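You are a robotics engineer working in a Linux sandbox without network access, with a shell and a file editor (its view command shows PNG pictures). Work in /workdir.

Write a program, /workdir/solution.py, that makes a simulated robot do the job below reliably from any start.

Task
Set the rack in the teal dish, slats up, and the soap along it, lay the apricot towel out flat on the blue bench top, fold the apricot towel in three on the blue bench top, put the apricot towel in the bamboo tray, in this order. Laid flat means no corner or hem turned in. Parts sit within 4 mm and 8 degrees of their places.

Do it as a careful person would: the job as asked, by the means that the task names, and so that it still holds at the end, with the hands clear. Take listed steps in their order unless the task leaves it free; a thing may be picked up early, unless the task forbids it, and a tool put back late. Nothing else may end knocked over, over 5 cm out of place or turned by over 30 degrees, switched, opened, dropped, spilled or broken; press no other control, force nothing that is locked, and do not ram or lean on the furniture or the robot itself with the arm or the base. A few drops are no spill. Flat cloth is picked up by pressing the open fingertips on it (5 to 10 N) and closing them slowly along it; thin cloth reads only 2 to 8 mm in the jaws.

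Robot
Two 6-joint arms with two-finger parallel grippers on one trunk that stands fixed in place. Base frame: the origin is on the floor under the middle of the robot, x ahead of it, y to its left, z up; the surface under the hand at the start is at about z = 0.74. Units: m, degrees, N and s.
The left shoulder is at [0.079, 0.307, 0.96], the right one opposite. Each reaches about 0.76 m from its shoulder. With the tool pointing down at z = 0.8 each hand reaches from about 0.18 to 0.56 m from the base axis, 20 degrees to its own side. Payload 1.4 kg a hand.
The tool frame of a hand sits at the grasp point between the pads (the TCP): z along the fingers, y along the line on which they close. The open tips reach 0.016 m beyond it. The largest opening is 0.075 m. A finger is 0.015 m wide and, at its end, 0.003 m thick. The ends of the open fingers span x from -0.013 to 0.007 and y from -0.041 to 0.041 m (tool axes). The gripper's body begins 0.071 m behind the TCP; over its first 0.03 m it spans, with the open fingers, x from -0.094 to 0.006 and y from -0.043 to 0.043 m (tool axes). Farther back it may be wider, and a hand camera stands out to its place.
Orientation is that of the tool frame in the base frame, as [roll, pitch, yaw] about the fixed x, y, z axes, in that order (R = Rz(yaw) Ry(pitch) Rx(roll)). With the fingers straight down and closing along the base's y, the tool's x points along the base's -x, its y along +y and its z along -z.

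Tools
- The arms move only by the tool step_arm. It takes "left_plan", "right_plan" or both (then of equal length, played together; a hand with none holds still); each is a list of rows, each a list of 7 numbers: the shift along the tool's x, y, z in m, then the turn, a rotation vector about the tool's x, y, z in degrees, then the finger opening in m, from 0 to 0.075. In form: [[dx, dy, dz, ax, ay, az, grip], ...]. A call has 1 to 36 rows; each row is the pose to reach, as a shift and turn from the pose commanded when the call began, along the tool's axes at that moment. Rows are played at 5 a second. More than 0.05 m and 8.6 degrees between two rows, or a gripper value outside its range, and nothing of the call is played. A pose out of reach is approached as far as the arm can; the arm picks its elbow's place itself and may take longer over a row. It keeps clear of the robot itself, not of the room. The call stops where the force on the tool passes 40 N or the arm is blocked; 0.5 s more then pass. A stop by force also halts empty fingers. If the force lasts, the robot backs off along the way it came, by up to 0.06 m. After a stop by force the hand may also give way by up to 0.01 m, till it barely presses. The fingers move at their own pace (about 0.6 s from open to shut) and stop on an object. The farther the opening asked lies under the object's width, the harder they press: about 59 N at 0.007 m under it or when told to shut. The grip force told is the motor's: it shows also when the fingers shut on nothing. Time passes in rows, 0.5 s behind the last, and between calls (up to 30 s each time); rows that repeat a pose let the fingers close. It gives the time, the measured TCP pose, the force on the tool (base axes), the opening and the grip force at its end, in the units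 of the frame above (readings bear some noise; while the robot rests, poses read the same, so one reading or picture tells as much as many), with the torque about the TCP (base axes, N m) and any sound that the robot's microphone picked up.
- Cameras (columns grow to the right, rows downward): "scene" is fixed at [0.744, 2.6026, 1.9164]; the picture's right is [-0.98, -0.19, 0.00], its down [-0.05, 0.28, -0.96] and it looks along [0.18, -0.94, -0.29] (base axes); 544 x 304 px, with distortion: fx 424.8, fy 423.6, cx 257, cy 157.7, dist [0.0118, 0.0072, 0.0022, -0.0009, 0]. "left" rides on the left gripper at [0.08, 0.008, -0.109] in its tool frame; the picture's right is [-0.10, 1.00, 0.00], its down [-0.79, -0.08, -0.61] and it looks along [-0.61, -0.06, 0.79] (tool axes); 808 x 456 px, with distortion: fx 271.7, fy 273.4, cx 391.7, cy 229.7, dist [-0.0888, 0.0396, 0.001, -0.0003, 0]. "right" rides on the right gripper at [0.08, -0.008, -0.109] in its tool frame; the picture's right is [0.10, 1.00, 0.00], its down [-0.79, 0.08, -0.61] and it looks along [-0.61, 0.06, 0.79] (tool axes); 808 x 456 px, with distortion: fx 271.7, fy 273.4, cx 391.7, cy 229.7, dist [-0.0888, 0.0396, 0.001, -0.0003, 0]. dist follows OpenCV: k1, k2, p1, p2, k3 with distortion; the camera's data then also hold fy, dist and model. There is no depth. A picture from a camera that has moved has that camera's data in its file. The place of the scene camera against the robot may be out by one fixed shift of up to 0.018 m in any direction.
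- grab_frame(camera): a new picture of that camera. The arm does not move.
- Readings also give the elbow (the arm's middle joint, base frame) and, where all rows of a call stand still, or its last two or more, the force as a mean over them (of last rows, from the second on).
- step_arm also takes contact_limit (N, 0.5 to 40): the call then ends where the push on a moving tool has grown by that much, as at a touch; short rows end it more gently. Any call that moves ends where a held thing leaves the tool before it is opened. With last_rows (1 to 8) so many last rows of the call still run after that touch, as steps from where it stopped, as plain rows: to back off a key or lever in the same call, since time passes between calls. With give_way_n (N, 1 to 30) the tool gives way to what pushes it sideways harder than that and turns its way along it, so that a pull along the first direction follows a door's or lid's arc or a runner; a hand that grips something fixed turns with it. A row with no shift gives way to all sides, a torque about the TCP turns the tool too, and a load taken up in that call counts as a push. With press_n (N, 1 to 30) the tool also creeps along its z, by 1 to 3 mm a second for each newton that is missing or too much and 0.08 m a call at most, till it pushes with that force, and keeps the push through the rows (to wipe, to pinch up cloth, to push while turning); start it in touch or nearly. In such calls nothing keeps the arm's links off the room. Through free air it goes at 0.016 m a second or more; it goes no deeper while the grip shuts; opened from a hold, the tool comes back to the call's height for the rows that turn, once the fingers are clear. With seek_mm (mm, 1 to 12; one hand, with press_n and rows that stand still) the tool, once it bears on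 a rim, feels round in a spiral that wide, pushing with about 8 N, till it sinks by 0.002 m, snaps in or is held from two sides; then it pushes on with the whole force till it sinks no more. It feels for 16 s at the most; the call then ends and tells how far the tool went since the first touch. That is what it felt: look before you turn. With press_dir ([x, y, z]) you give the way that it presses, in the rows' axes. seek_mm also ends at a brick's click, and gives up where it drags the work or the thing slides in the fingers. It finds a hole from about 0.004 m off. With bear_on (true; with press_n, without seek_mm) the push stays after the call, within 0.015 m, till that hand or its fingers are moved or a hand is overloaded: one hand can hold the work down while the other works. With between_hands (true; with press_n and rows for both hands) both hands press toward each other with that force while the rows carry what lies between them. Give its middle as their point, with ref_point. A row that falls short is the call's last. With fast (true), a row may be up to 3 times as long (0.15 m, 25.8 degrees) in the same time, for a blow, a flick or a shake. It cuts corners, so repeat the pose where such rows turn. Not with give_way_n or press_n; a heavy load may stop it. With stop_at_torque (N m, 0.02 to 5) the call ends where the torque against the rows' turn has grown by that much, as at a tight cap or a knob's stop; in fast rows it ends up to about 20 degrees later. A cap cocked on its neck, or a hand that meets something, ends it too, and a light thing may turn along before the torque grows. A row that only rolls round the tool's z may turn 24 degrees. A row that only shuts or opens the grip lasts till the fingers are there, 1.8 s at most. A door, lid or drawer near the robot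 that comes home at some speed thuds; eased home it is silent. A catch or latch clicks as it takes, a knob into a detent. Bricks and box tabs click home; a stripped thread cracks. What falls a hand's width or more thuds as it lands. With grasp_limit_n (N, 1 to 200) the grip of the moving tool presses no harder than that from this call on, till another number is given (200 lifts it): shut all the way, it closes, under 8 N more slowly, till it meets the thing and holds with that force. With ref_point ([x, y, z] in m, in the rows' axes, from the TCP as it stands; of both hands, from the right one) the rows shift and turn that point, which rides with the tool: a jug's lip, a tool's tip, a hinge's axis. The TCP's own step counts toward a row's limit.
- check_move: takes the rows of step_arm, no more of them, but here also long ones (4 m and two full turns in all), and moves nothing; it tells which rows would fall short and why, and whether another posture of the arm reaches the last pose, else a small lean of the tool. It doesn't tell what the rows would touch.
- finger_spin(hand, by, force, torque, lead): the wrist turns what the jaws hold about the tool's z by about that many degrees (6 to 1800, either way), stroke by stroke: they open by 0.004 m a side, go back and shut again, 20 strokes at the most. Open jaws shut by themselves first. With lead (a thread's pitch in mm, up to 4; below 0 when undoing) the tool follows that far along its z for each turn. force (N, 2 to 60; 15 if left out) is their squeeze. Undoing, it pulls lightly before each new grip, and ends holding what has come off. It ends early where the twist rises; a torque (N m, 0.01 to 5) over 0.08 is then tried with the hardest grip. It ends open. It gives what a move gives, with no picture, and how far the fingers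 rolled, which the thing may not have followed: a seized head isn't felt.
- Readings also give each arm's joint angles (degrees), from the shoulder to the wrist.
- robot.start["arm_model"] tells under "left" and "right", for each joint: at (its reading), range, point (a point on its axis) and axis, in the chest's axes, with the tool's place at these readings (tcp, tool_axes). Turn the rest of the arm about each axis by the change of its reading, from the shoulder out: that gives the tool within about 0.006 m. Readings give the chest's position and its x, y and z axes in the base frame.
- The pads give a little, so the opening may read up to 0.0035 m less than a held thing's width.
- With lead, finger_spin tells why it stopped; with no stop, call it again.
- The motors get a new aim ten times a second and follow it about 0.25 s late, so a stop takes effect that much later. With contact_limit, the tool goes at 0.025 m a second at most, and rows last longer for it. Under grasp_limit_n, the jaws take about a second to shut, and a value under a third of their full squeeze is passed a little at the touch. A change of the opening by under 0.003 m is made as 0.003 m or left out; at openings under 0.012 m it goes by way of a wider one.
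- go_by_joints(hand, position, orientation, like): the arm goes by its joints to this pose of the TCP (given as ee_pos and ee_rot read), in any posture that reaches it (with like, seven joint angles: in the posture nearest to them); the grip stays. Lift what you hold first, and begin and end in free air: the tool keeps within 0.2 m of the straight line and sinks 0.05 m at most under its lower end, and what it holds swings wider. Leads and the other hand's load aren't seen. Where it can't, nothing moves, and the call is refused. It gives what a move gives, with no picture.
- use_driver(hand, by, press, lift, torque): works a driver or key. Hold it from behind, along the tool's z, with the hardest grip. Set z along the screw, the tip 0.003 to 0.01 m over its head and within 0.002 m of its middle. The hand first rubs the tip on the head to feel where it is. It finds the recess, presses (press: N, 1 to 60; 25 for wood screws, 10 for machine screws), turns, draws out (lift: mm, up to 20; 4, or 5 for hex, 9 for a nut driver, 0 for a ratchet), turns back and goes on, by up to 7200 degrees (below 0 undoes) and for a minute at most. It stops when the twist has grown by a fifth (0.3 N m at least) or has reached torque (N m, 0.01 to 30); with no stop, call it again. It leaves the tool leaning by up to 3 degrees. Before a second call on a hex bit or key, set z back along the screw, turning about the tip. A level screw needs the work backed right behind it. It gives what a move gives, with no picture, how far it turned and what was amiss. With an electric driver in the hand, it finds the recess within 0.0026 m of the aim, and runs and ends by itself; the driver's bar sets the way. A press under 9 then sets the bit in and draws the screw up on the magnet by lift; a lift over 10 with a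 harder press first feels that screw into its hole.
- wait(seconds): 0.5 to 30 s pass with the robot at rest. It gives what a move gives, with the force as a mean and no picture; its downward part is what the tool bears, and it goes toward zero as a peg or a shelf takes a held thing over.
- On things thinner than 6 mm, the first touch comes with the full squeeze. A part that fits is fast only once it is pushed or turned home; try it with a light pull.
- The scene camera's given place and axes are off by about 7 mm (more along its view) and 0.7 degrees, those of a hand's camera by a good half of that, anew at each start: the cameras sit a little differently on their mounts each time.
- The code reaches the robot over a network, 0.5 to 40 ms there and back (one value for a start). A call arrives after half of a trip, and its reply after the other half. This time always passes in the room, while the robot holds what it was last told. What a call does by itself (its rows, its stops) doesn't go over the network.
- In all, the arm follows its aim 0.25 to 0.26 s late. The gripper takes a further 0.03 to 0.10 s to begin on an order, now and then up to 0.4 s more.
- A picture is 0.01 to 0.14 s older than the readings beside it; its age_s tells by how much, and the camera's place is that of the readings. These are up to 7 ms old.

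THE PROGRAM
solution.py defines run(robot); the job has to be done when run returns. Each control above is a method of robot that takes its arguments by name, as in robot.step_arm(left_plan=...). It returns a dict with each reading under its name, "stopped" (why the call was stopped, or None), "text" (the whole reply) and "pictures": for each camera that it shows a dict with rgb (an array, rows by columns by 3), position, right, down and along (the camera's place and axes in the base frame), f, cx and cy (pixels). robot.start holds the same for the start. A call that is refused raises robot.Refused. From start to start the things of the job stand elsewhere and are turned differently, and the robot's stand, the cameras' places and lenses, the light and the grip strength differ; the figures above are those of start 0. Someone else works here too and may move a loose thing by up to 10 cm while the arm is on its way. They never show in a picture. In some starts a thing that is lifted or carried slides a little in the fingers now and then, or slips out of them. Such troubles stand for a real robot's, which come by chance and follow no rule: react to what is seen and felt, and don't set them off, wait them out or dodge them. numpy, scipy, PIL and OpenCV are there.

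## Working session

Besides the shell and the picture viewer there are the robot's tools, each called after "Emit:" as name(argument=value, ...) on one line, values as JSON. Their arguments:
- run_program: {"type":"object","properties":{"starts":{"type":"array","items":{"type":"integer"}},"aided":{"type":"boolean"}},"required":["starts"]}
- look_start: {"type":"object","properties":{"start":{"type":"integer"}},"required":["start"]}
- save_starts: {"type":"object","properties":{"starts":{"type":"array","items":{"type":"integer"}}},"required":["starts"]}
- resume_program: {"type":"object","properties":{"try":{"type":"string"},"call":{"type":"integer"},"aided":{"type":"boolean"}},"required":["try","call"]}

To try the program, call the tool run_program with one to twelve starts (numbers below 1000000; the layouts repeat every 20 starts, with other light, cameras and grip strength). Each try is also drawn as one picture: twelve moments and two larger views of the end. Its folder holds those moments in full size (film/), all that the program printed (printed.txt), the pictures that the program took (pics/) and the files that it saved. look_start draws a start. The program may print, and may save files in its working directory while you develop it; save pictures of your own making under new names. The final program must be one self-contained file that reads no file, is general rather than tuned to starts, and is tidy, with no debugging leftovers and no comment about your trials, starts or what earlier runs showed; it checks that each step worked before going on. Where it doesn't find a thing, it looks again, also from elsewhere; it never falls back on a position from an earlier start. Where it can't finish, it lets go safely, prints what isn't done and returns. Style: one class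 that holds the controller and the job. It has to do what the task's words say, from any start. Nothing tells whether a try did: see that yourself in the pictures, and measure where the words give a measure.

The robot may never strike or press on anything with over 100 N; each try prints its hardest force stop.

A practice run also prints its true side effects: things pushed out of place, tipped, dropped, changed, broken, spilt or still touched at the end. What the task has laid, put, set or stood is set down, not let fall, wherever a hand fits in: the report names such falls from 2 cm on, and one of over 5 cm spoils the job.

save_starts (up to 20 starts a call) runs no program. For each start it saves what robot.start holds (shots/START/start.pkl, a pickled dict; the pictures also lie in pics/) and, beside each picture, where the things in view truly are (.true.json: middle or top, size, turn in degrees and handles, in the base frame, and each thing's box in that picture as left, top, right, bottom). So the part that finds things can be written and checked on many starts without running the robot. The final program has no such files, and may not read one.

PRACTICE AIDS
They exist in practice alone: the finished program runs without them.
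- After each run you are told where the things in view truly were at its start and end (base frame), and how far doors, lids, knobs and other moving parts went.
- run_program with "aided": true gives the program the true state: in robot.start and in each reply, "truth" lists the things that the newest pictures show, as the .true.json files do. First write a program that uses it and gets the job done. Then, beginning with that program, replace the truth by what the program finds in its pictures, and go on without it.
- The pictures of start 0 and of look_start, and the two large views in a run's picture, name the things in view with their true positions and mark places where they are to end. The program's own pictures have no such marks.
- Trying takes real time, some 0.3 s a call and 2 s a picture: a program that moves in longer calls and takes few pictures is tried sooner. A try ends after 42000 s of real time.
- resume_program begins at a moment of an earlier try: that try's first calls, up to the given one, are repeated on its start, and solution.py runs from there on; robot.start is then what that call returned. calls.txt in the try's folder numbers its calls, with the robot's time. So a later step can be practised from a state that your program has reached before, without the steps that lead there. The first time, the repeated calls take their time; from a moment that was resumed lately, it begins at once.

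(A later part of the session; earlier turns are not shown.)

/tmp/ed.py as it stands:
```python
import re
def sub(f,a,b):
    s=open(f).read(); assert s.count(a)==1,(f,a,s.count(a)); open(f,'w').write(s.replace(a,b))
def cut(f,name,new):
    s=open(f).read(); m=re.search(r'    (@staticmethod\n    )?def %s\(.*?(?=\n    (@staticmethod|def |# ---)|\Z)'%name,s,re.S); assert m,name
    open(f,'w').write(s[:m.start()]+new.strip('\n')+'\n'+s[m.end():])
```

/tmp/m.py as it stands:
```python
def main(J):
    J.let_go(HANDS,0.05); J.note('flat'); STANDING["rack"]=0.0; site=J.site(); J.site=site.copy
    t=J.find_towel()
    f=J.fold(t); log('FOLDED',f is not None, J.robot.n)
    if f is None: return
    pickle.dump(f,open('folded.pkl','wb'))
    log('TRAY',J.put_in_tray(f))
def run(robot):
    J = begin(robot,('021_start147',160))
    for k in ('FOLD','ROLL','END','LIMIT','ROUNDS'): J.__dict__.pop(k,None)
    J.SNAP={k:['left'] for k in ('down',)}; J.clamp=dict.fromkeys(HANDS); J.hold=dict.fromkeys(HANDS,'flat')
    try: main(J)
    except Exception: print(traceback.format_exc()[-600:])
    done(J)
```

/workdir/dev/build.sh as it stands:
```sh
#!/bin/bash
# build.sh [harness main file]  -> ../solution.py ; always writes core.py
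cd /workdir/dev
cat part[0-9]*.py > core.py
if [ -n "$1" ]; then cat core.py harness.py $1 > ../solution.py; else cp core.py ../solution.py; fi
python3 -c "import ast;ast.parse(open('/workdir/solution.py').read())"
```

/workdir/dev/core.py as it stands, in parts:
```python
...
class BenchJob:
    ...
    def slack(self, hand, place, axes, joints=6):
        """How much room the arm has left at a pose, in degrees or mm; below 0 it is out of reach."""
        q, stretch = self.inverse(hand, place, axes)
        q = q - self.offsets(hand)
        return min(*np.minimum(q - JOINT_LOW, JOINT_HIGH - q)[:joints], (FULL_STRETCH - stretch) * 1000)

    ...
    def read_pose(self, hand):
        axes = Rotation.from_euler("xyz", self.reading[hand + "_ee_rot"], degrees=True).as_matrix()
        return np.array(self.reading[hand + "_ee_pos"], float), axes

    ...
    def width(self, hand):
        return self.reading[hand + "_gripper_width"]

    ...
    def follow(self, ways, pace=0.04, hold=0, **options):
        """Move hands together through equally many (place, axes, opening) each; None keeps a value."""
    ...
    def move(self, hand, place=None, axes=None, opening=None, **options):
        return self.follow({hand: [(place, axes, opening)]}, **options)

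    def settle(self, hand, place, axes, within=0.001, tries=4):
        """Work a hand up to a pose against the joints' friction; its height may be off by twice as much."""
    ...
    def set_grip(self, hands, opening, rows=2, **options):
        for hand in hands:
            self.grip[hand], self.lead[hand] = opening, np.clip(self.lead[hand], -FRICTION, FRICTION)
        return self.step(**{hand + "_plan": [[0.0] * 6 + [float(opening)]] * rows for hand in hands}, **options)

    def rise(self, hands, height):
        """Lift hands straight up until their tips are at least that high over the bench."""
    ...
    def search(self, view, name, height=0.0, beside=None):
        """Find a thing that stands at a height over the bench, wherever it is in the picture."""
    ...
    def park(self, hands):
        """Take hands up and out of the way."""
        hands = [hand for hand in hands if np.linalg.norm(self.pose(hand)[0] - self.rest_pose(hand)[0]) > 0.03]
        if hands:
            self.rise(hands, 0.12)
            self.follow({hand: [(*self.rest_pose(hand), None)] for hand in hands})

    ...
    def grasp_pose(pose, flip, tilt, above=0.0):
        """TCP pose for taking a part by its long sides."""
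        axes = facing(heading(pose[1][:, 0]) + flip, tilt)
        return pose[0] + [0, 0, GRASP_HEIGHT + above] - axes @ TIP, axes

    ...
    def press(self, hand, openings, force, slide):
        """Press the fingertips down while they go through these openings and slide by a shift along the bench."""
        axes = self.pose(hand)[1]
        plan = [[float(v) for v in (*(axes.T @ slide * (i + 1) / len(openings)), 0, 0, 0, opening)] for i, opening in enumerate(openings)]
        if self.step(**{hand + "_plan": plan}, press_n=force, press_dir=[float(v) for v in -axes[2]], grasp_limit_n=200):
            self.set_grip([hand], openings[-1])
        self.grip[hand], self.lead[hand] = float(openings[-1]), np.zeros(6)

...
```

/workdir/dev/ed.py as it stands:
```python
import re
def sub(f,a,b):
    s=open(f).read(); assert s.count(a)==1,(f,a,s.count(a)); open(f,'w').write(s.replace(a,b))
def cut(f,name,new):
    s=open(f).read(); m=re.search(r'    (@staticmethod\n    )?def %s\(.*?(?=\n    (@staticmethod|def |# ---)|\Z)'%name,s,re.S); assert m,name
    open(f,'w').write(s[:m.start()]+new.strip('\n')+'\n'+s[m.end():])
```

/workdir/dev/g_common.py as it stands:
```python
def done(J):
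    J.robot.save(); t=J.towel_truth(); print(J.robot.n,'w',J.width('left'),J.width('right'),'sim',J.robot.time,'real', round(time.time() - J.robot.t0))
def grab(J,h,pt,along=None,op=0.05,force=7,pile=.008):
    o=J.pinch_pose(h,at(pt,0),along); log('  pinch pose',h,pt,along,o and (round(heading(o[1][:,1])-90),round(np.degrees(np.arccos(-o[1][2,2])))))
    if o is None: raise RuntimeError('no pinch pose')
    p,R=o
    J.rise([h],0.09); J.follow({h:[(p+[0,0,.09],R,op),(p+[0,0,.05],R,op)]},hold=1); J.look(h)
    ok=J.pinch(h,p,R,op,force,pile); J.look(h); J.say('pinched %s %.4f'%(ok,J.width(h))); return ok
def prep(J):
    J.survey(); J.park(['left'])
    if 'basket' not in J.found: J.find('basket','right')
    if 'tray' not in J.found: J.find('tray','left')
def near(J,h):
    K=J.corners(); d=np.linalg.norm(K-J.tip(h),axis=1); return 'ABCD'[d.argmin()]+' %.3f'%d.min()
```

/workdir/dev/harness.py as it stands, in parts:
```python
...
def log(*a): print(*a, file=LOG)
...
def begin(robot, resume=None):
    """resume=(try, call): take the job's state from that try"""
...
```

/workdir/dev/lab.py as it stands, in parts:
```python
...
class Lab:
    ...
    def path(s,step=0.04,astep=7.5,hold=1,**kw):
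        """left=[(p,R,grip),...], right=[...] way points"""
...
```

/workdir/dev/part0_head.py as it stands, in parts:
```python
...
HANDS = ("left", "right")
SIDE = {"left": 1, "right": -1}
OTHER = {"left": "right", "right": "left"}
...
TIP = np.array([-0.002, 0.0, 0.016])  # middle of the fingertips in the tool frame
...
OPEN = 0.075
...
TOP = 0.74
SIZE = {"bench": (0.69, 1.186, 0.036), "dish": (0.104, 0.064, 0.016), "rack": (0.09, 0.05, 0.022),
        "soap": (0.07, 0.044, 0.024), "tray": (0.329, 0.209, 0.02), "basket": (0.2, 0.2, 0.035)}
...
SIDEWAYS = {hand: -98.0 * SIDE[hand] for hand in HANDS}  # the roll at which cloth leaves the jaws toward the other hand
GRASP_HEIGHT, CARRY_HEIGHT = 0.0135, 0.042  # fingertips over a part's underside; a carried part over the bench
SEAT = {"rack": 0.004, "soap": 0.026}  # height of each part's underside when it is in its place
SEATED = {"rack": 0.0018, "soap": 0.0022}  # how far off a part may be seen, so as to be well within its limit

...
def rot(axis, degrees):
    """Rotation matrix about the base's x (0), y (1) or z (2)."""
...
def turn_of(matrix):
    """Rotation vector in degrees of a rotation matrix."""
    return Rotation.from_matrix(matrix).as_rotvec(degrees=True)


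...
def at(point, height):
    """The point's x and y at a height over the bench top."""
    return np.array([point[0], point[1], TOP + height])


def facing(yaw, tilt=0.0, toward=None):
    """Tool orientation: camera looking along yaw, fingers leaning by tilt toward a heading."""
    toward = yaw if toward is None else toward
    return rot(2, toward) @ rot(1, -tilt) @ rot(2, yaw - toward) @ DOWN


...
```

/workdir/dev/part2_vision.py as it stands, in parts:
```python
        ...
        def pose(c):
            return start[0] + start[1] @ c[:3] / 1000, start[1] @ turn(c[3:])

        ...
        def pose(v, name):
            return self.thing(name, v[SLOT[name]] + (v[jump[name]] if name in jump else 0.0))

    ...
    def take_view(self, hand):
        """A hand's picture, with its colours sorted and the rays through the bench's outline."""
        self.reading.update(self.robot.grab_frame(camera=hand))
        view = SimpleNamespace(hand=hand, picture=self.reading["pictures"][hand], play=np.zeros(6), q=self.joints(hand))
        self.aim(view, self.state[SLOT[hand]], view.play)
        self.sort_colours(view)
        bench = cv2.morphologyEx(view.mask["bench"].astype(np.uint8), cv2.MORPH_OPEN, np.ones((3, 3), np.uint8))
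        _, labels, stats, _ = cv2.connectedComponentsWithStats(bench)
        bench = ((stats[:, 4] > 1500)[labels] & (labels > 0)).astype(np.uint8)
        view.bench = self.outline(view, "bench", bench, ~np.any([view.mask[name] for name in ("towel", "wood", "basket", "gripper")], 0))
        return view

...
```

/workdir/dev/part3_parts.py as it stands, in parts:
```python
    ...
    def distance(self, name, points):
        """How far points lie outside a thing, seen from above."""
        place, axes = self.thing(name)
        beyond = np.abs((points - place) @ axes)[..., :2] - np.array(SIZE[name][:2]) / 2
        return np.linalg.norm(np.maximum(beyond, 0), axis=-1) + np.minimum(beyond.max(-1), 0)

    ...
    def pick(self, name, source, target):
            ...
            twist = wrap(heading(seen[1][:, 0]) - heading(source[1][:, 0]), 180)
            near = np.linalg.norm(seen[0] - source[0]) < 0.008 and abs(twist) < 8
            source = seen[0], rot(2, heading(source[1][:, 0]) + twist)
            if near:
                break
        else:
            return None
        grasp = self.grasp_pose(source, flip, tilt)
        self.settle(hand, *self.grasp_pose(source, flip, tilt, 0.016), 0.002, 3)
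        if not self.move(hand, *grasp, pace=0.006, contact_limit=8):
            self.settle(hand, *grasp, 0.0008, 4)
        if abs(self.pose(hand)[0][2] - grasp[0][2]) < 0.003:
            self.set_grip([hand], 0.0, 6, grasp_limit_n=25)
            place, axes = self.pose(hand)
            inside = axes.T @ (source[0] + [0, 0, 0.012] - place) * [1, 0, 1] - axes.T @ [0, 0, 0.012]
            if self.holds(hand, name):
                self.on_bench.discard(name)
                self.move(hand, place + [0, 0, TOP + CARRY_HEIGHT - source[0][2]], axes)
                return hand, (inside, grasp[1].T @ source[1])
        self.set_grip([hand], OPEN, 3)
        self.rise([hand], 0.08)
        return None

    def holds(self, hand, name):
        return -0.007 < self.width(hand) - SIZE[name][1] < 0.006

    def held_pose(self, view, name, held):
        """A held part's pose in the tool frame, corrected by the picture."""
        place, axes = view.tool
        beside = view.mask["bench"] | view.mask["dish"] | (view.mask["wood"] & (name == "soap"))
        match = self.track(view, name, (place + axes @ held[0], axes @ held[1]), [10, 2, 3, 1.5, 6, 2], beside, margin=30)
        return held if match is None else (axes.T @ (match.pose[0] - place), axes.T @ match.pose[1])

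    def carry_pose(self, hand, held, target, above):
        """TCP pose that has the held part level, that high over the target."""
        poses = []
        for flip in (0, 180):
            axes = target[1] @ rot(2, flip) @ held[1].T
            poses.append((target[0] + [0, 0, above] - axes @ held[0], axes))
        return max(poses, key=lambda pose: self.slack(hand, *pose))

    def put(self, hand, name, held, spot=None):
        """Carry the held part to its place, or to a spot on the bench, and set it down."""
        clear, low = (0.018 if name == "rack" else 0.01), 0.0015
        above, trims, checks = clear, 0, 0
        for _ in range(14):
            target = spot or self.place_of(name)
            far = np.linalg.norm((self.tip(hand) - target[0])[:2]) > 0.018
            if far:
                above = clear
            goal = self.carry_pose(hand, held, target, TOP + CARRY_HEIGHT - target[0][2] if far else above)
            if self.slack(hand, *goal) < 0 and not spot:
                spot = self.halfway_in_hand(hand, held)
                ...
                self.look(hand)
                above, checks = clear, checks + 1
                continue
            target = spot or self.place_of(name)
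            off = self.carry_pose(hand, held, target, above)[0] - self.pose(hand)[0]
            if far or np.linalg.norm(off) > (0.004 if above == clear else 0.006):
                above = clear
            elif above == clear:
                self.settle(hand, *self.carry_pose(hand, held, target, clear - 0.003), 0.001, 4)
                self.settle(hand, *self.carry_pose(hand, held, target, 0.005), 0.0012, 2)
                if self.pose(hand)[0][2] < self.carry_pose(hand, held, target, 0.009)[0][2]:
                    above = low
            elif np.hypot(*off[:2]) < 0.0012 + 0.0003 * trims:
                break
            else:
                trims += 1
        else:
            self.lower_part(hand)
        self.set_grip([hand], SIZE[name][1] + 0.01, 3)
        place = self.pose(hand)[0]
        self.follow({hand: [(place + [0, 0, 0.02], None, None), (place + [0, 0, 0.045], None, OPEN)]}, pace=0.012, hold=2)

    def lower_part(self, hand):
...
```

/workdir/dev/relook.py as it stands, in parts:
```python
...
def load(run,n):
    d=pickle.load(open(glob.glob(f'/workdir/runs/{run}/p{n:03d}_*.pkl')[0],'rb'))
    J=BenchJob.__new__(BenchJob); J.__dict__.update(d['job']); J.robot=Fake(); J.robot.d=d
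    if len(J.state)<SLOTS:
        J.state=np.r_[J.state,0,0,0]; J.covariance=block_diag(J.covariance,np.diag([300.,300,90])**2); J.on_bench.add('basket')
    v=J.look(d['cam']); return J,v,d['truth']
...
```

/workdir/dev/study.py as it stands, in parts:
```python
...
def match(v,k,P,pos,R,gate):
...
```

```bash
cd /workdir/dev; export PYTHONPATH=$PYTHONPATH:.; cat > /tmp/c2.py <<'E'
from relook import *
import re,os
out=[]
for r in sorted(glob.glob('/workdir/runs/03[57]*')+glob.glob('/workdir/runs/0[012][0-9]*')):
    if not os.path.exists(r+'/log.txt'): continue
    best={}
    for l in open(r+'/log.txt'):
        m=re.match(r'(\d+) [\d.]+ (\S+)',l)
        if not m or not os.path.exists(f'{r}/st/{m[1]}.pkl') or 'body' in l: continue
        d=pickle.load(open(f'{r}/st/{m[1]}.pkl','rb'))['reading']
        for h in HANDS:
            q=d[h+'_joint angles']
            if q[0]>57 and q[0]>best.get(h,(0,))[0]: best[h]=(q[0],os.path.basename(r),h,m[1],m[2][:40],np.round(q).tolist(),d[h+'_ee_pos'])
    out+=best.values()
for o in sorted(out)[::-1][:25]: print(*o)
E
python3 /tmp/c2.py
```

```text
78.6 020_start115 right 112 play_rows<take_lowest<find_second_corner [79.0, 18.0, 0.0, 87.0, 88.0, 155.0, 106.0] [0.2552, -0.0071, 1.0219]
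75.3 037_start311 right 153 play_rows<take_lowest<find_second_corner [75.0, 15.0, 0.0, 130.0, -24.0, 168.0, 32.0] [0.3063, 0.0145, 0.9463]
73.3 019_start17 right 59 play_rows<take_lowest<spread_out [73.0, 16.0, 0.0, 133.0, -30.0, 169.0, 32.0] [0.3162, 0.0032, 0.9381]
71.0 035_start215 right 129 play_rows<take_lowest<find_second_corner [71.0, 19.0, 0.0, 124.0, -7.0, 173.0, 47.0] [0.332, -0.0054, 0.9371]
70.8 021_start120 right 95 play_rows<take_lowest<find_second_corner [71.0, 10.0, 0.0, 136.0, -44.0, 150.0, 10.0] [0.3258, 0.0357, 0.9779]
70.5 014_start71 right 22 play_rows<move<pinch [70.0, 58.0, 0.0, 29.0, 59.0, 88.0, -1.0] [0.2508, 0.2489, 0.9466]
70.4 021_start144 right 49 play_rows<take_lowest<find_second_corner [70.0, 10.0, 0.0, 137.0, -50.0, 154.0, 11.0] [0.3307, 0.0284, 0.9878]
68.6 035_start204 right 123 play_rows<take_lowest<find_second_corner [69.0, 30.0, 0.0, 105.0, 49.0, 168.0, 99.0] [0.3369, -0.0143, 0.9106]
68.4 021_start147 right 49 play_rows<take_lowest<find_second_corner [68.0, 25.0, 0.0, 104.0, 54.0, 170.0, 90.0] [0.3357, -0.0275, 0.9475]
68.3 035_start201 right 112 play_rows<take_lowest<find_second_corner [68.0, 24.0, 0.0, 105.0, 50.0, 168.0, 90.0] [0.3354, -0.023, 0.9463]
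67.9 019_start6 right 56 play_rows<take_lowest<spread_out [68.0, 16.0, 0.0, 133.0, -42.0, 165.0, 18.0] [0.3499, -0.002, 0.9555]
67.3 020_start117 right 53 play_rows<move<take_lowest [67.0, 21.0, 0.0, 111.0, 21.0, 173.0, 67.0] [0.3556, -0.0084, 0.9586]
66.3 037_start314 right 115 set_grip<pick<seat<g [66.0, 32.0, 0.0, 96.0, 47.0, 88.0, -6.0] [0.2052, 0.0369, 0.8373]
66.1 020_start111 right 149 play_rows<views_of<take_corner [66.0, 93.0, 0.0, 17.0, -28.0, 88.0, 0.0] [0.3693, 0.4137, 0.9032]
66.0 019_start16 right 60 play_rows<take_lowest<spread_out [66.0, 19.0, 0.0, 130.0, -42.0, 161.0, 15.0] [0.3652, 0.0084, 0.9502]
65.2 020_start93 right 159 play_rows<move<take_lowest [65.0, 34.0, 0.0, 123.0, -49.0, 160.0, 17.0] [0.3835, 0.0389, 0.8956]
65.1 021_start170 right 113 play_rows<move<take_lowest [65.0, 20.0, 0.0, 127.0, -46.0, 157.0, 14.0] [0.3769, 0.03, 0.9696]
65.1 021_start168 right 121 play_rows<take_lowest<find_second_corner [65.0, 32.0, 0.0, 126.0, -34.0, 171.0, 29.0] [0.3684, -0.0175, 0.8811]
64.8 035_start202 left 244 play_rows<take_lowest<find_second_corner [65.0, 23.0, 0.0, 134.0, -55.0, 160.0, 17.0] [0.3707, -0.0043, 0.9328]
64.8 035_start200 right 110 play_rows<take_lowest<find_second_corner [65.0, -7.0, 0.0, 147.0, -37.0, 153.0, 10.0] [0.3325, -0.0588, 0.994]
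64.4 020_start103 right 53 play_rows<take_lowest<find_second_corner [64.0, 21.0, 0.0, 128.0, -30.0, 170.0, 30.0] [0.3692, -0.0244, 0.9319]
63.9 013_start0 left 19 play_rows<move<take_lowest [64.0, 12.0, 0.0, 108.0, 6.0, 126.0, 27.0] [0.3416, -0.0873, 0.9911]
63.8 021_start146 right 75 play_rows<move<take_lowest [64.0, 34.0, 0.0, 126.0, -53.0, 164.0, 19.0] [0.3871, 0.0101, 0.8937]
63.8 019_start8 left 28 play_rows<take_lowest<spread_out [64.0, 10.0, 0.0, 129.0, -40.0, 157.0, 11.0] [0.3753, -0.0017, 1.0054]
63.8 013_start11 left 29 play_rows<move<take_lowest [64.0, 10.0, 0.0, 111.0, 1.0, 128.0, 22.0] [0.3469, -0.0787, 0.9924]
```

```bash
cd /workdir/dev; export PYTHONPATH=$PYTHONPATH:.; python3 - <<'E'
import pickle,glob
for r in ['037_start314']:
    for f in sorted(glob.glob(f'/workdir/runs/{r}/p0*.pkl'))[::6][:5]:
        T=pickle.load(open(f,'rb'))['truth']; print(f[-16:],{k[:8]:(v['centre'][:2],v.get('yaw')) for k,v in T.items() if 'soap' in k})
E
cat > /tmp/m1.py <<'E'
def run(robot):
    J = begin(robot)
    def ok(hand,pose):
        p0,r0=J.read_pose(hand); p,r=pose
        row=[float(v) for v in (*(r0.T@(p-p0)),*turn_of(r0.T@r),0.06)]
        try: return robot.check_move(**{hand+'_plan':[row]})
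        except Exception as e: return {'text':'REFUSED '+str(e)}
    first=True
    for x,y in ((0.203,0.038),(0.19,0.0),(0.22,0.038),(0.19,0.08),(0.17,0.0)):
      for yaw in (75,30,0,110):
        line=[]
        for hand in HANDS:
          for flip in (0,180):
            for tilt in (-8,0,8,16,24,32):
                src=(at((x,y),0),rot(2,yaw))
                if min(J.slack(hand,*J.grasp_pose(src,flip,tilt,a)) for a in (0,.06))<3: continue
                res=''
                for a in (0,0.06):
                    r=ok(hand,J.grasp_pose(src,flip,tilt,a))
                    if first or 'body' in r['text'] and first is False: log({k:v for k,v in r.items() if k!='pictures'}); first=None if not first else False
                    m=re.search(r'short by ([\d.]+) m',r['text'])
                    res+=('B%d'%(float(m[1])*1e3) if m else 'B') if 'body' in r['text'] else 's' if m else '.'
                line.append(f'{hand[0]}{flip}/{tilt}:{res}')
        log(x,y,yaw,*line)
E
cat g_common.py /tmp/m1.py > m.py; ./build.sh m.py
```

```text
14/p002_left.pkl {'teal soa': ([0.28, -0.088], 174.0), 'slatted ': ([0.262, -0.233], -97.0), 'lavender': ([0.215, 0.04], 75.0)}
4/p013_right.pkl {'teal soa': ([0.28, -0.088], 174.0), 'slatted ': ([0.262, -0.233], -97.0), 'lavender': ([0.215, 0.04], 75.0)}
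14/p046_left.pkl {'teal soa': ([0.28, -0.088], 174.0), 'slatted ': ([0.28, -0.087], 174.0), 'lavender': ([0.215, 0.04], 75.0)}
14/p074_left.pkl {'teal soa': ([0.28, -0.088], 174.0), 'slatted ': ([0.28, -0.087], 174.0), 'lavender': ([0.215, 0.04], 75.0)}
```

Emit:
run_program(starts=[314], aided=true)

```text
start 314: the program ran to its end; ended at 2 s after 600 calls; force stops 0; side effects: none; picture: runs/038_start314/film.png
truly, at the start (base frame, m): teal soap dish middle [0.28, -0.088, 0.748], turned 174.0 degrees; slatted soap rack middle [0.262, -0.233, 0.751], turned -97.0 degrees; lavender guest soap middle [0.215, 0.04, 0.752], turned 75.0 degrees; apricot towel middle [0.415, -0.284, 0.76], its own corners [[0.314, -0.2, 0.769], [0.332, -0.379, 0.747], [0.508, -0.372, 0.782], [0.497, -0.183, 0.747]], 31% lying open; blue bench top top [0.528, 0.07, 0.74], turned -90.0 degrees; guest tray top [0.379, 0.476, 0.745], turned -95.0 degrees; towel basket middle [0.417, -0.284, 0.757], turned -84.0 degrees
truly, at the end (base frame, m): teal soap dish middle [0.28, -0.088, 0.748], turned 174.0 degrees; slatted soap rack middle [0.262, -0.233, 0.751], turned -97.0 degrees; lavender guest soap middle [0.215, 0.04, 0.752], turned 75.0 degrees; apricot towel middle [0.415, -0.284, 0.76], its own corners [[0.314, -0.2, 0.769], [0.332, -0.379, 0.747], [0.508, -0.372, 0.782], [0.497, -0.183, 0.747]], 31% lying open; blue bench top top [0.528, 0.07, 0.74], turned -90.0 degrees; guest tray top [0.379, 0.476, 0.745], turned -95.0 degrees; towel basket middle [0.417, -0.284, 0.757], turned -84.0 degrees
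```

```bash
cat /workdir/runs/038*/log.txt | cut -c1-700
```

```text
{'stopped': None, 'text': "left hand would fall short: row 1 (row 1: the arm would meet the robot's body; short by 0.057 m and 24.0 degrees; no clear posture reaches the last pose from here)", 'left hand would fall short': "row 1 (row 1: the arm would meet the robot's body; short by 0.057 m and 24.0 degrees; no clear posture reaches the last pose from here)", 'truth': [{'name': 'teal soap dish', 'centre': [0.28, -0.088, 0.748], 'size': [0.104, 0.064, 0.016], 'yaw': 174.0, 'tilt': 0, 'foot_top_z': [0.74, 0.756]}, {'name': 'slatted soap rack', 'centre': [0.262, -0.233, 0.751], 'size': [0.09, 0.05, 0.022], 'yaw': -97.0, 'tilt': 0, 'foot_top_z': [0.74, 0.762]}, {'name': 'lavender guest soap', 'c
{'stopped': None, 'text': "left hand would fall short: row 1 (row 1: the arm would meet the robot's body; short by 0.022 m and 12.0 degrees; no clear posture reaches the last pose from here)", 'left hand would fall short': "row 1 (row 1: the arm would meet the robot's body; short by 0.022 m and 12.0 degrees; no clear posture reaches the last pose from here)", 'truth': [{'name': 'teal soap dish', 'centre': [0.28, -0.088, 0.748], 'size': [0.104, 0.064, 0.016], 'yaw': 174.0, 'tilt': 0, 'foot_top_z': [0.74, 0.756]}, {'name': 'slatted soap rack', 'centre': [0.262, -0.233, 0.751], 'size': [0.09, 0.05, 0.022], 'yaw': -97.0, 'tilt': 0, 'foot_top_z': [0.74, 0.762]}, {'name': 'lavender guest soap', 'c
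0.203 0.038 75 l180/-8:B57B22 l180/0:B55B20 l180/8:B55B17 l180/16:B54B15 l180/24:B54B14 l180/32:B54B14 r0/-8:ss r0/0:ss r0/8:ss r0/16:ss r0/24:ss r0/32:ss
0.203 0.038 30 l0/-8:.. l0/0:.. l0/8:B20. l0/16:B36B6 l0/24:B46B12 l0/32:B53B17 l180/-8:B74B29 l180/0:B67B24 l180/8:B60B17 l180/16:B53B9 l180/24:B43. l180/32:B32. r0/-8:ss r0/0:ss r0/8:ss r0/16:ss r0/24:ss r0/32:ss
0.203 0.038 0 l0/-8:.. l0/0:.. l0/8:.. l0/16:B16. l0/24:B30. l0/32:B43. l180/-8:B79B23 l180/0:B71B8 r0/-8:ss r0/0:ss r0/8:ss r0/16:ss r0/24:ss r0/32:ss r180/-8:ss r180/0:ss r180/8:ss
0.203 0.038 110 l180/-8:B44B14 l180/0:B47B16 l180/8:B52B19 l180/16:B55B20 l180/24:B59B22 l180/32:B63B25 r0/-8:ss r0/0:ss r0/8:ss r0/16:ss r0/24:ss r0/32:ss
0.19 0.0 75 l180/-8:B71B38 l180/0:B70B37 l180/8:B69B36 l180/16:B68B36 l180/24:B68B35 l180/32:B69B35 r0/-8:ss r0/0:ss r0/8:ss r0/16:ss r0/24:ss r0/32:B99s
0.19 0.0 30 l0/-8:B8B3 l0/0:B27B11 l0/8:B40B15 l0/16:B51B20 l0/24:B59B24 l0/32:B66B28 l180/-8:B83B40 l180/0:B77B36 l180/8:B72B33 l180/16:B65B29 l180/24:B59B24 l180/32:B51B18 r0/-8:ss r0/0:ss r0/8:ss r0/16:ss r0/24:ss r0/32:B87s
0.19 0.0 0 l0/-8:.. l0/0:.. l0/8:.. l0/16:B18. l0/24:B34B3 l0/32:B45B12 l180/-8:B87B35 l180/0:B80B27 l180/8:B73B16 r0/-8:ss r0/0:ss r0/8:ss r0/16:ss r0/24:ss r0/32:ss r180/-8:ss r180/0:ss r180/8:ss
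0.19 0.0 110 l180/-8:B59B32 l180/0:B62B33 l180/8:B65B35 l180/16:B67B35 l180/24:B70B36 l180/32:B72B37 r0/-8:ss r0/0:ss r0/8:ss r0/16:ss r0/24:ss r0/32:ss
0.22 0.038 75 l180/-8:B35B8 l180/0:B34B5 l180/8:B29. l180/16:B25. l180/24:B20. l180/32:B15. r0/-8:ss r0/0:ss r0/8:ss r0/16:ss r0/24:ss r0/32:ss
0.22 0.038 30 l0/-8:.. l0/0:.. l0/8:.. l0/16:B15. l0/24:B29. l0/32:B42B4 l180/-8:B64B17 l180/0:B56B7 l180/8:B48. l180/16:B37. l180/24:B25. l180/32:B10. r0/-8:ss r0/0:ss r0/8:ss r0/16:ss r0/24:ss r0/32:ss
0.22 0.038 0 l0/-8:.. l0/0:.. l0/8:.. l0/16:B15. l0/24:B30. l0/32:B42. l180/-8:B69B4 l180/0:B59. r0/-8:ss r0/0:ss r0/8:ss r0/16:ss r0/24:ss r0/32:ss r180/-8:ss r180/0:ss r180/8:ss
0.22 0.038 110 l180/-8:B8. l180/0:B19. l180/8:B29. l180/16:B38. l180/24:B43B6 l180/32:B48B10 r0/-8:ss r0/0:ss r0/8:ss r0/16:ss r0/24:ss r0/32:ss
0.19 0.08 75 l180/-8:B72B39 l180/0:B71B38 l180/8:B70B38 l180/16:B71B37 l180/24:B70B37 l180/32:B71B36 r0/-8:ss r0/0:ss r0/8:ss r0/16:ss r0/24:ss r0/32:ss
0.19 0.08 30 l0/-8:B8B5 l0/0:B25B11 l0/8:B42B15 l0/16:B52B20 l0/24:B59B24 l0/32:B65B28 l180/-8:B84B41 l180/0:B79B38 l180/8:B73B34 l180/16:B67B30 l180/24:B60B25 l180/32:B52B19 r0/-8:ss r0/0:ss r0/8:ss r0/16:ss r0/24:ss r0/32:ss
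0.19 0.08 0 l0/-8:.. l0/0:.. l0/8:.. l0/16:B19. l0/24:B35B4 l0/32:B46B12 l180/-8:B88B35 l180/0:B82B27 r0/-8:ss r0/0:ss r0/8:ss r0/16:ss r0/24:ss r0/32:ss r180/-8:ss r180/0:ss r180/8:ss r180/16:ss
0.19 0.08 110 l180/-8:B60B33 l180/0:B63B34 l180/8:B66B35 l180/16:B69B36 l180/24:B72B38 l180/32:B76B39 r0/-8:ss r0/0:ss r0/8:ss r0/16:ss r0/24:ss r0/32:ss
0.17 0.0 75 l180/-8:B92B57 l180/0:B91B55 l180/8:B90B55 l180/16:B89B55 l180/24:B90B55 l180/32:B89B55 r0/-8:ss r0/0:ss r0/8:ss r0/16:ss r0/24:ss r0/32:B119B84
0.17 0.0 30 l0/-8:B48B38 l0/0:B58B38 l0/8:B65B41 l0/16:B71B43 l0/24:B77B44 l0/32:B82B46 l180/-8:B97B57 l180/0:B94B54 l180/8:B91B52 l180/16:B87B51 l180/24:B83B50 l180/32:B80B49 r0/-8:ss r0/0:ss r0/8:ss r0/16:ss r0/24:ss r0/32:B105B65
0.17 0.0 0 l0/-8:.B5 l0/0:B5B5 l0/8:B29B14 l0/16:B44B21 l0/24:B56B25 l0/32:B65B30 l180/-8:B101B53 l180/0:B96B52 l180/8:B92B49 l180/16:B87B46 r0/-8:ss r0/0:ss r0/8:ss r0/16:ss r0/24:ss r0/32:B85s r180/-8:ss r180/0:ss r180/8:ss r180/16:ss
0.17 0.0 110 l180/-8:B79B55 l180/0:B82B55 l180/8:B83B57 l180/16:B85B57 l180/24:B86B56 l180/32:B89B57 r0/-8:ss r0/0:ss r0/8:ss r0/16:ss r0/24:ss r0/32:B114s
```

```bash
cd /workdir/dev; cat > /tmp/m1.py <<'E'
def run(robot):
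    J = begin(robot)
    def ok(hand,pose):
        p0,r0=J.read_pose(hand); p,r=pose
        row=[float(v) for v in (*(r0.T@(p-p0)),*turn_of(r0.T@r),0.03)]
        try: r=robot.check_move(**{hand+'_plan':[row]})
        except Exception as e: return 'R'
        m=re.search(r'short by ([\d.]+) m',r['text'])
        return ('B%d'%(float(m[1])*1e3) if m else 'B') if 'body' in r['text'] else 's' if m else '.'
    for hand in HANDS:
      J.park([OTHER[hand]]); J.move(hand,np.array([0.3,0.05*SIDE[hand],0.88]),facing(0))
      if hand=='right':
        for x in (0.2,0.22,0.24,0.26):
          for yaw in (75,90,110):
            src=(at((x,0.04),0),rot(2,yaw)); log('grasp',x,yaw,*[f'{tilt}:'+''.join(ok(hand,J.grasp_pose(src,0,tilt,a)) for a in (0,.06)) for tilt in (-8,0,16,32)])
      for x,y in ((0.17,0.04),(0.15,0.04),(0.15,-0.08)):
        for yaw in (-30,0,30):
          line=[]
          for tilt in (-10,-20,-30,-40):
            axes=facing(yaw,tilt); P=[(at((x,y),h)-axes@TIP,axes) for h in (0.01,0.05)]
            line.append(f'{tilt}({min(J.slack(hand,*p) for p in P):.0f}):'+''.join(ok(hand,p) for p in P))
          log(hand,x,y,yaw,*line)
E
cat g_common.py /tmp/m1.py > m.py; ./build.sh m.py
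```

```text
(no output)
```

Emit:
run_program(starts=[314], aided=true)

```text
start 314: the program ran to its end; ended at 8 s after 244 calls; force stops 0; side effects: none; picture: runs/039_start314/film.png
truly, at the start (base frame, m): teal soap dish middle [0.28, -0.088, 0.748], turned 174.0 degrees; slatted soap rack middle [0.262, -0.233, 0.751], turned -97.0 degrees; lavender guest soap middle [0.215, 0.04, 0.752], turned 75.0 degrees; apricot towel middle [0.415, -0.284, 0.76], its own corners [[0.314, -0.2, 0.769], [0.332, -0.379, 0.747], [0.508, -0.372, 0.782], [0.497, -0.183, 0.747]], 31% lying open; blue bench top top [0.528, 0.07, 0.74], turned -90.0 degrees; guest tray top [0.379, 0.476, 0.745], turned -95.0 degrees; towel basket middle [0.417, -0.284, 0.757], turned -84.0 degrees
truly, at the end (base frame, m): teal soap dish middle [0.28, -0.088, 0.748], turned 174.0 degrees; slatted soap rack middle [0.262, -0.233, 0.751], turned -97.0 degrees; lavender guest soap middle [0.215, 0.04, 0.752], turned 75.0 degrees; apricot towel middle [0.415, -0.284, 0.76], its own corners [[0.314, -0.2, 0.769], [0.332, -0.379, 0.747], [0.508, -0.372, 0.782], [0.497, -0.183, 0.747]], 31% lying open; blue bench top top [0.528, 0.07, 0.74], turned -90.0 degrees; guest tray top [0.379, 0.476, 0.745], turned -95.0 degrees; bamboo tray middle [0.379, 0.476, 0.75], turned -95.0 degrees; towel basket middle [0.417, -0.284, 0.757], turned -84.0 degrees; flush valve board middle [0.538, 0.07, 0.548], turned -90.0 degrees
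```

```bash
cat /workdir/runs/039*/log.txt | cut -c1-200
```

```text
1 1.4 play_rows<park 4 R[ 0.272 -0.401  0.222] w0.0750 F[0.3, -0.6, 0.2] 
2 2.7 play_rows<move 4 L[0.3   0.05  0.123] w0.0750 F[-0.2, -1.1, 0.5] 
left 0.17 0.04 -30 -10(40):B26B23 -20(30):B19B22 -30(19):B10B22 -40(7):.B21
left 0.17 0.04 0 -10(46):.B5 -20(39):.B3 -30(32):.. -40(23):..
left 0.17 0.04 30 -10(36):B25B23 -20(42):B19B22 -30(49):B10B22 -40(47):.B20
left 0.15 0.04 -30 -10(42):B47B42 -20(32):B43B42 -30(21):B39B41 -40(10):B30B40
left 0.15 0.04 0 -10(48):B23B25 -20(42):B13B25 -30(35):.B25 -40(27):.B24
left 0.15 0.04 30 -10(33):B47B42 -20(39):B43B42 -30(45):B39B41 -40(49):B30B40
left 0.15 -0.08 -30 -10(26):B58B54 -20(13):B52B54 -30(-2):B48B53 -40(-23):sB53
left 0.15 -0.08 0 -10(36):B29B34 -20(30):B16B33 -30(23):.B32 -40(14):.B32
left 0.15 -0.08 30 -10(22):B57B54 -20(26):B52B53 -30(31):B47B53 -40(35):B37B51
3 5.4 play_rows<park 10 L[0.271 0.404 0.222] w0.0750 F[-1.7, -1.4, -0.6] 
4 7.9 play_rows<move 10 R[ 0.3   -0.048  0.124] w0.0750 F[-3.2, -2.3, -0.6] 
grasp 0.2 75 -8:B31B15 0:B35B17 16:B43B20 32:B50B25
grasp 0.2 90 -8:B39B18 0:B40B18 16:B43B19 32:B47B21
grasp 0.2 110 -8:B45B24 0:B43B21 16:B38B15 32:B32B10
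grasp 0.22 75 -8:B4. 0:B8. 16:B18. 32:B27B8
grasp 0.22 90 -8:B10. 0:B11. 16:B12. 32:B15.
grasp 0.22 110 -8:B24B11 0:B23B6 16:B19. 32:B11.
grasp 0.24 75 -8:.. 0:.. 16:.. 32:..
grasp 0.24 90 -8:.. 0:.. 16:.. 32:..
grasp 0.24 110 -8:B11. 0:B9. 16:.. 32:..
grasp 0.26 75 -8:.. 0:.. 16:.. 32:..
grasp 0.26 90 -8:.. 0:.. 16:.. 32:..
grasp 0.26 110 -8:.. 0:.. 16:.. 32:..
right 0.17 0.04 -30 -10(28):B26B23 -20(33):B18B24 -30(38):B7B22 -40(44):.B22
right 0.17 0.04 0 -10(39):.. -20(33):.. -30(25):.. -40(16):..
right 0.17 0.04 30 -10(31):B26B23 -20(19):B17B22 -30(5):B5B22 -40(-11):ss
right 0.15 0.04 -30 -10(25):B50B45 -20(30):B45B44 -30(35):B38B44 -40(40):B30B43
right 0.15 0.04 0 -10(41):B22B27 -20(35):B9B25 -30(28):.B25 -40(20):.B24
right 0.15 0.04 30 -10(33):B50B44 -20(21):B43B45 -30(9):B38B45 -40(-6):B30B43
right 0.15 -0.08 -30 -10(33):B47B42 -20(35):B42B41 -30(39):B38B41 -40(44):B31B40
right 0.15 -0.08 0 -10(43):B22B25 -20(44):B12B24 -30(37):.B24 -40(29):.B23
right 0.15 -0.08 30 -10(45):B47B42 -20(35):B40B40 -30(26):B36B39 -40(16):B28B40
```

```bash
cd /workdir/dev; export PYTHONPATH=$PYTHONPATH:.; python3 - <<'E'
from ed import *
sub('part2_vision.py','''bench = ((stats[:, 4] > 1500)[labels] & (labels > 0)).astype(np.uint8)''','''bench = ((stats[:, 4] > (1500 if "bench" in self.found else 12000))[labels] & (labels > 0)).astype(np.uint8)''')
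sub('part0_head.py','GRASP_HEIGHT, CARRY_HEIGHT = 0.0135, 0.042','GRASP_HEIGHT, CARRY_HEIGHT = 0.0143, 0.042')
sub('part0_head.py','''SEATED = {''','''RIM_CLEAR = 0.0203  # how high the fingertips stay, so as not to get wedged in the dish
SEATED = {''')
sub('part3_parts.py','''        self.settle(hand, *self.grasp_pose(source, flip, tilt, 0.016), 0.002, 3)
        if not self.move(hand, *grasp, pace=0.006, contact_limit=8):
            self.settle(hand, *grasp, 0.0008, 4)
        if abs(self.pose(hand)[0][2] - grasp[0][2]) < 0.003:
''','''        self.settle(hand, *self.grasp_pose(source, flip, tilt, 0.016), 0.002, 3)
        if np.linalg.norm((self.pose(hand)[0] - grasp[0])[:2]) < 0.006 and not self.move(hand, *grasp, pace=0.006, contact_limit=8):
            self.settle(hand, *grasp, 0.0008, 4)
        if np.linalg.norm((self.pose(hand)[0] - grasp[0]) * [0.6, 0.6, 1]) < 0.003:
''')
sub('part3_parts.py','''        self.set_grip([hand], OPEN, 3)
        self.rise([hand], 0.08)
        return None

''','''        self.set_grip([hand], OPEN, 3)
        self.rise([hand], 0.08)
        if np.hypot(*source[0][:2]) < 0.26 and self.distance("dish", source[0]) > 0.02:
            self.slide_out(hand, name, source[0])
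        return None

    def slide_out(self, hand, name, place):
        """Slide a part that lies too near the trunk for the gripper farther out, with the fingertips pressed on it."""
        others = (self.on_bench & self.found) - {name, "tray"}
        shift = max((0.05 * rot(2, way)[:, 0] for way in (0, 20, -20, 40, -40, 55, -55)),
                    key=lambda shift: min(0.06, *(self.distance(other, place + shift) for other in others)))
        axes, top = facing(0.0, -5), place - 0.08 * shift + [0, 0, SIZE[name][2]]
        self.follow({hand: [(top + [0, 0, up] - axes @ TIP, axes, 0.025) for up in (0.04, 0.006)]}, pace=0.02)
        for slide in (0.0, 1.0):
            self.press(hand, [0.025] * 9, 4, slide * shift)
        self.move(hand, self.pose(hand)[0] + [0, 0, 0.07], opening=OPEN)

''')
sub('part3_parts.py','''        clear, low = (0.018 if name == "rack" else 0.01), 0.0015
''','''        clear = 0.018 if name == "rack" else 0.01
''')
sub('part3_parts.py','''                self.settle(hand, *self.carry_pose(hand, held, target, clear - 0.003), 0.001, 4)
                self.settle(hand, *self.carry_pose(hand, held, target, 0.005), 0.0012, 2)
                if self.pose(hand)[0][2] < self.carry_pose(hand, held, target, 0.009)[0][2]:
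                    above = low
''','''                place, axes = self.carry_pose(hand, held, target, 0.0)
                low = np.clip(0.0 if spot else TOP + RIM_CLEAR - (place + axes @ TIP)[2], 0.0015, 0.008)
                self.settle(hand, *self.carry_pose(hand, held, target, clear - 0.003), 0.001, 4)
                self.settle(hand, *self.carry_pose(hand, held, target, max(low, 0.005)), 0.0012, 2)
                if self.pose(hand)[0][2] < place[2] + low + 0.0075:
                    above = low
''')
sub('part3_parts.py','''        self.set_grip([hand], SIZE[name][1] + 0.01, 3)
        place = self.pose(hand)[0]
        self.follow({hand: [(place + [0, 0, 0.02], None, None), (place + [0, 0, 0.045], None, OPEN)]}, pace=0.012, hold=2)
''','''        self.release_part(hand, name)

    def release_part(self, hand, name):
        """Open the hand and draw it up; where the dish's wall keeps it from opening, a little higher."""
        for _ in range(4):
            self.set_grip([hand], SIZE[name][1] + 0.01, 3)
            if self.width(hand) < SIZE[name][1] + 0.007:
                self.set_grip([hand], SIZE[name][1] + 0.01, 2)
            if self.width(hand) > SIZE[name][1] + 0.007:
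                break
            self.set_grip([hand], 0.0, 4)
            place, axes = self.pose(hand)
            self.settle(hand, place + [0, 0, 0.005], axes, 0.001, 3)
        place = self.pose(hand)[0]
        self.follow({hand: [(place + [0, 0, 0.02], None, None), (place + [0, 0, 0.045], None, OPEN)]}, pace=0.012, hold=2)
''')
E
./build.sh; grep -h "set_grip<put" ../runs/03[57]*/log.txt | awk '{print $(NF-3)}' | sort | uniq -c | tr '\n' ' '; python3 /tmp/s2.py '037*' 2>&1 | tail -30; cat /tmp/s2.py
```

```text
      1 w0.0493       1 w0.0498       3 w0.0534       3 w0.0535      13 w0.0536       1 w0.0537       2 w0.0538       2 w0.0543       1 w0.0544       2 w0.0545       3 w0.0546       1 w0.0597       2 w0.0598       4 w0.0600       1 w0.0601       7 w0.0602      12 w0.0603       3 w0.0604       1 w0.0605 037_start305 tray [528. 519.] tip [-94.   6.  27.] held [[-127, -79, 31], [132, -57, 32], [121, 72, 8], [-94, -25, 7]] box [[-94, 38], [-127, -79], [151, -51], [121, 72]]
     end [[-2, -6]] 6 0.137 0.278 0.34 [[-128, -97, 8], [131, -58, 32], [122, 71, 8], [-96, -23, 8]]
037_start306 tray [433. 387.] tip [-103.   -2.   23.] held [[116, 32, 8], [-134, 44, 20], [-126, -54, 52], [105, -73, 22]] box [[-128, 71], [-126, -54], [110, -80], [105, 83]]
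     end [[-19, 3]] 0 0.161 0.276 0.38 [[116, 32, 8], [-140, 48, 8], [-156, -62, 21], [105, -73, 22]]
037_start309 tray [472. 362.] tip [-104.   -2.   22.] held [[150, 33, 8], [-114, 42, 8], [-119, -46, 59], [119, -91, 22]] box [[-130, -46], [126, -94], [150, 33], [-127, 39]]
     end [[-5, -9]] -10 0.156 0.274 0.36 [[149, 33, 8], [-116, 46, 8], [-139, -60, 29], [119, -91, 22]]
037_start311 tray [520. 623.] tip [-89.   3.  17.] held [[135, -98, 36], [-115, -48, 48], [-111, 44, 11], [148, 6, 9]] box [[-115, -48], [135, -98], [138, 63], [-111, 44]]
     end [[14, -5]] -1 0.151 0.276 0.36 [[135, -98, 35], [-125, -79, 16], [-113, 52, 9], [148, 6, 9]]
037_start313 tray [508. 504.] tip [-95.  -3.  22.] held [[144, -93, 13], [-111, -75, 58], [-134, 29, 8], [114, 45, 8]] box [[-134, 29], [-111, -75], [144, -93], [137, 53]]
     end [[-2, -13]] 2 0.144 0.285 0.37 [[144, -94, 13], [-118, -98, 13], [-141, 52, 12], [114, 44, 8]]
037_start317 tray [472. 464.] tip [-98.  -1.  23.] held [[-113, -71, 45], [121, -25, 19], [83, 56, 8], [-128, 28, 24]] box [[-146, -45], [113, -51], [109, 101], [-130, 80]]
     end [[-14, 15]] -1 0.163 0.284 0.39 [[-124, -75, 34], [121, -25, 19], [83, 56, 8], [-158, 41, 14]]
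import re,ast,glob,sys,pickle,numpy as np
sys.path.insert(0,'/workdir/dev'); from core import *
for r in sorted(sum([glob.glob('/workdir/runs/'+g) for g in sys.argv[1:]],[])):
    L=open(r+'/log.txt').read().splitlines()
    for i,l in enumerate(L):
        if '## down' in l:
            n=int(l.split()[2]); J=BenchJob.__new__(BenchJob); J.__dict__.update(pickle.load(open(f'{r}/st/{n}.pkl','rb')))
            p,R=J.thing('tray'); R=rot(2,wrap(heading(R[:,0]),180))
            f=lambda K:(np.c_[(np.array(K)[:,:2]-p[:2]*1e3)@R[:2,:2],np.array(K)[:,2:]]).round().astype(int).tolist()
            K=ast.literal_eval(re.search(r'(\[\[.*?\]\])',l)[1]); B=ast.literal_eval(re.search(r'box (\[\[.*?\]\])',l)[1])
            print(r[-12:],'tray',(p[:2]*1e3).round(),'tip',((J.tip('left')-p)@R*1e3).round(),'held',f(K),'box',f(B))
            for x in L[i:i+20]:
                if '## inspect' in x:
                    m=re.search(r'mid \[\s*(\S+)\s+(\S+)\s*\] yaw (\S+) span (\S+) depth (\S+).*TRUE (\S+).*?(\[\[.*?\]\])',x)
                    print('     end',f([[float(m[1])*1e3,float(m[2])*1e3]]),m[3],m[4],m[5],m[6],f(ast.literal_eval(m[7]))); break
```

```bash
cd /workdir/dev; export PYTHONPATH=$PYTHONPATH:.; cat /tmp/f4.py; python3 /tmp/f4.py '03[57]*' 2>&1 | cut -c1-200 | tail -50
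```

```text
from relook import *
import re,os
from multiprocessing import Pool
def one(a):
    run,n=a; vs=[]
    for k in range(n-5,n+1):
        if glob.glob(f'/workdir/runs/{run}/p{k:03d}_[lr]*.pkl'): J,v,T=load(run,k); vs.append(v)
    t=T['apricot towel']; w=J.measure(J.chart(vs[-4:]))
    return (t['lies_open'],run[9:],n,len(vs),'top',int((t['top_z']-TOP)*1e3),'area %.4f diag %.3f span %.3f depth %.3f curl %.4f'%(w.area,w.diagonal,w.span,w.depth,J.curl(w)),bool(J.lies_flat(w)))
if __name__=='__main__':
    jobs=[]
    for g in sys.argv[1:]:
      for d in sorted(glob.glob('/workdir/runs/'+g)):
        for l in open(d+'/log.txt'):
            m=re.search(r'## inspect (\d+) .*TRUE (\S+)',l)
            if m and float(m.group(2))>.85: jobs.append((os.path.basename(d),int(m.group(1))))
    for r in sorted(Pool(2).map(one,jobs)): print(*r)
0.86 305 258 4 top 28 area 0.1043 diag 0.486 span 0.436 depth 0.249 curl 0.0015 False
0.89 213 384 4 top 26 area 0.1061 diag 0.457 span 0.405 depth 0.277 curl 0.0137 False
0.92 211 233 4 top 31 area 0.1094 diag 0.487 span 0.434 depth 0.263 curl 0.0120 False
0.92 313 220 4 top 28 area 0.1079 diag 0.494 span 0.430 depth 0.262 curl 0.0020 False
0.93 305 286 4 top 27 area 0.1105 diag 0.500 span 0.442 depth 0.263 curl 0.0030 True
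0.94 313 247 4 top 24 area 0.1111 diag 0.499 span 0.439 depth 0.262 curl 0.0020 True
0.95 215 192 4 top 23 area 0.1137 diag 0.510 span 0.445 depth 0.264 curl 0.0115 False
0.96 317 217 4 top 11 area 0.1147 diag 0.500 span 0.434 depth 0.280 curl 0.0020 True
0.97 201 226 4 top 13 area 0.1159 diag 0.505 span 0.435 depth 0.272 curl 0.0020 True
0.97 216 298 4 top 13 area 0.1144 diag 0.499 span 0.437 depth 0.267 curl 0.0015 True
0.98 200 265 4 top 17 area 0.1156 diag 0.499 span 0.437 depth 0.279 curl 0.0030 True
0.98 202 182 4 top 13 area 0.1156 diag 0.505 span 0.434 depth 0.281 curl 0.0025 True
0.98 204 253 4 top 12 area 0.1171 diag 0.507 span 0.435 depth 0.283 curl 0.0037 True
0.98 209 235 4 top 11 area 0.1151 diag 0.499 span 0.431 depth 0.271 curl 0.0010 True
0.98 210 324 4 top 9 area 0.1159 diag 0.505 span 0.436 depth 0.281 curl 0.0005 True
0.98 213 317 4 top 12 area 0.1146 diag 0.502 span 0.440 depth 0.276 curl 0.0025 True
0.98 307 309 4 top 11 area 0.1185 diag 0.512 span 0.444 depth 0.284 curl 0.0025 True
0.99 211 310 4 top 9 area 0.1169 diag 0.507 span 0.446 depth 0.266 curl 0.0015 True
0.99 216 334 4 top 22 area 0.1165 diag 0.495 span 0.445 depth 0.268 curl 0.0040 True
0.99 306 319 4 top 10 area 0.1151 diag 0.495 span 0.433 depth 0.272 curl 0.0010 True
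0.99 309 187 4 top 12 area 0.1164 diag 0.508 span 0.437 depth 0.280 curl 0.0015 True
0.99 311 198 4 top 31 area 0.1165 diag 0.477 span 0.440 depth 0.278 curl 0.0045 False
1.0 311 226 4 top 12 area 0.1183 diag 0.513 span 0.443 depth 0.274 curl 0.0040 True
```

```bash
cd /workdir/dev; ./ev.sh '037_start307' | cut -c1-260 | tail -42
```

```text
== 037_start307
SEAT@104 SEAT@165 
 185@164: !held 
 195@188:Ra 
 213@204:Ra T.346 LC24 RA86 
 233@236:Lh T.448 LC20 RA15 spr(LC16 RA12) flap(.51) c[B9,A39,D9] a[B8] ste(LC20 RB31) 
 262@295:LhRf cur(LC18 RB29) laid(.75) 
 267@310: I(.438 .232 .0979 .483 F .81) c[C104,D15] a[D15] a[D10] c[A6,B83] a[A4] 
 297@365:LfRf cur(LD22 RA31) laid(.94) 
 302@386: I(.444 .284 .1185 .512 T .98) CHEC@398 pull(.98) a[A18] c[B8] a[B11] end(.94) sssssssss I(.307 .160 .0450 .317 F .37) FOLD@464F 
 345@464: I(.299 .161 .0443 .307 F .37) a[A88] 
 358@492:Lf T.388 LD80 RB17 
 377@525:Rh T.35 LC70 RB9 
 401@567:Lh
```

```bash
cd /workdir/dev; ./ev.sh '037_start318' | cut -c1-260 | tail -70
```

```text
== 037_start318
SEAT@52 SEAT@81 
 83@80: 
 92@102:Ra T.214 LD18 RA105 
 119@146:Lh 
 143@183:Lh T.432 LD24 RA7 spr(LD20 RA5) flap(.34) c[B18,A68] 
 166@225: I(.421 .120 .0443 .426 F .38) a[D75] 
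 178@248:Lf T.452 LD63 RB21 spr(LD57 RB20) flap(.48) c[A5,B8,B80,C170] a[A4] ste(LC100 RA34) 
 206@310:LfRf cur(LC108 RA32) laid(.79) 
 211@327: I(.416 .258 .0948 .461 F .81) c[B11,D87] a[D89] c[A17,B7,C96] a[A16] 
 233@371:LfRf cur(LD89 RA42) laid(.76) 
 238@393: I(.427 .249 .0957 .454 F .82) c[B10,D73] a[D78] a[D64] c[A20,B6] a[A19] 
 268@449:LfRf cur(LD88 RA38) laid(.73) 
 273@466: I(.432 .231 .0934 .456 F .79) a[] a[A6] 
 288@487:Rf T.465 LC29 RA28 spr(LC30 RA31) flap(.47) c[D3,B9,C242] a[D3] a[D5] ste(LD42 RA38) 
 325@557:LfRf cur(LD42 RA34) laid(.9) 
 330@574:
```

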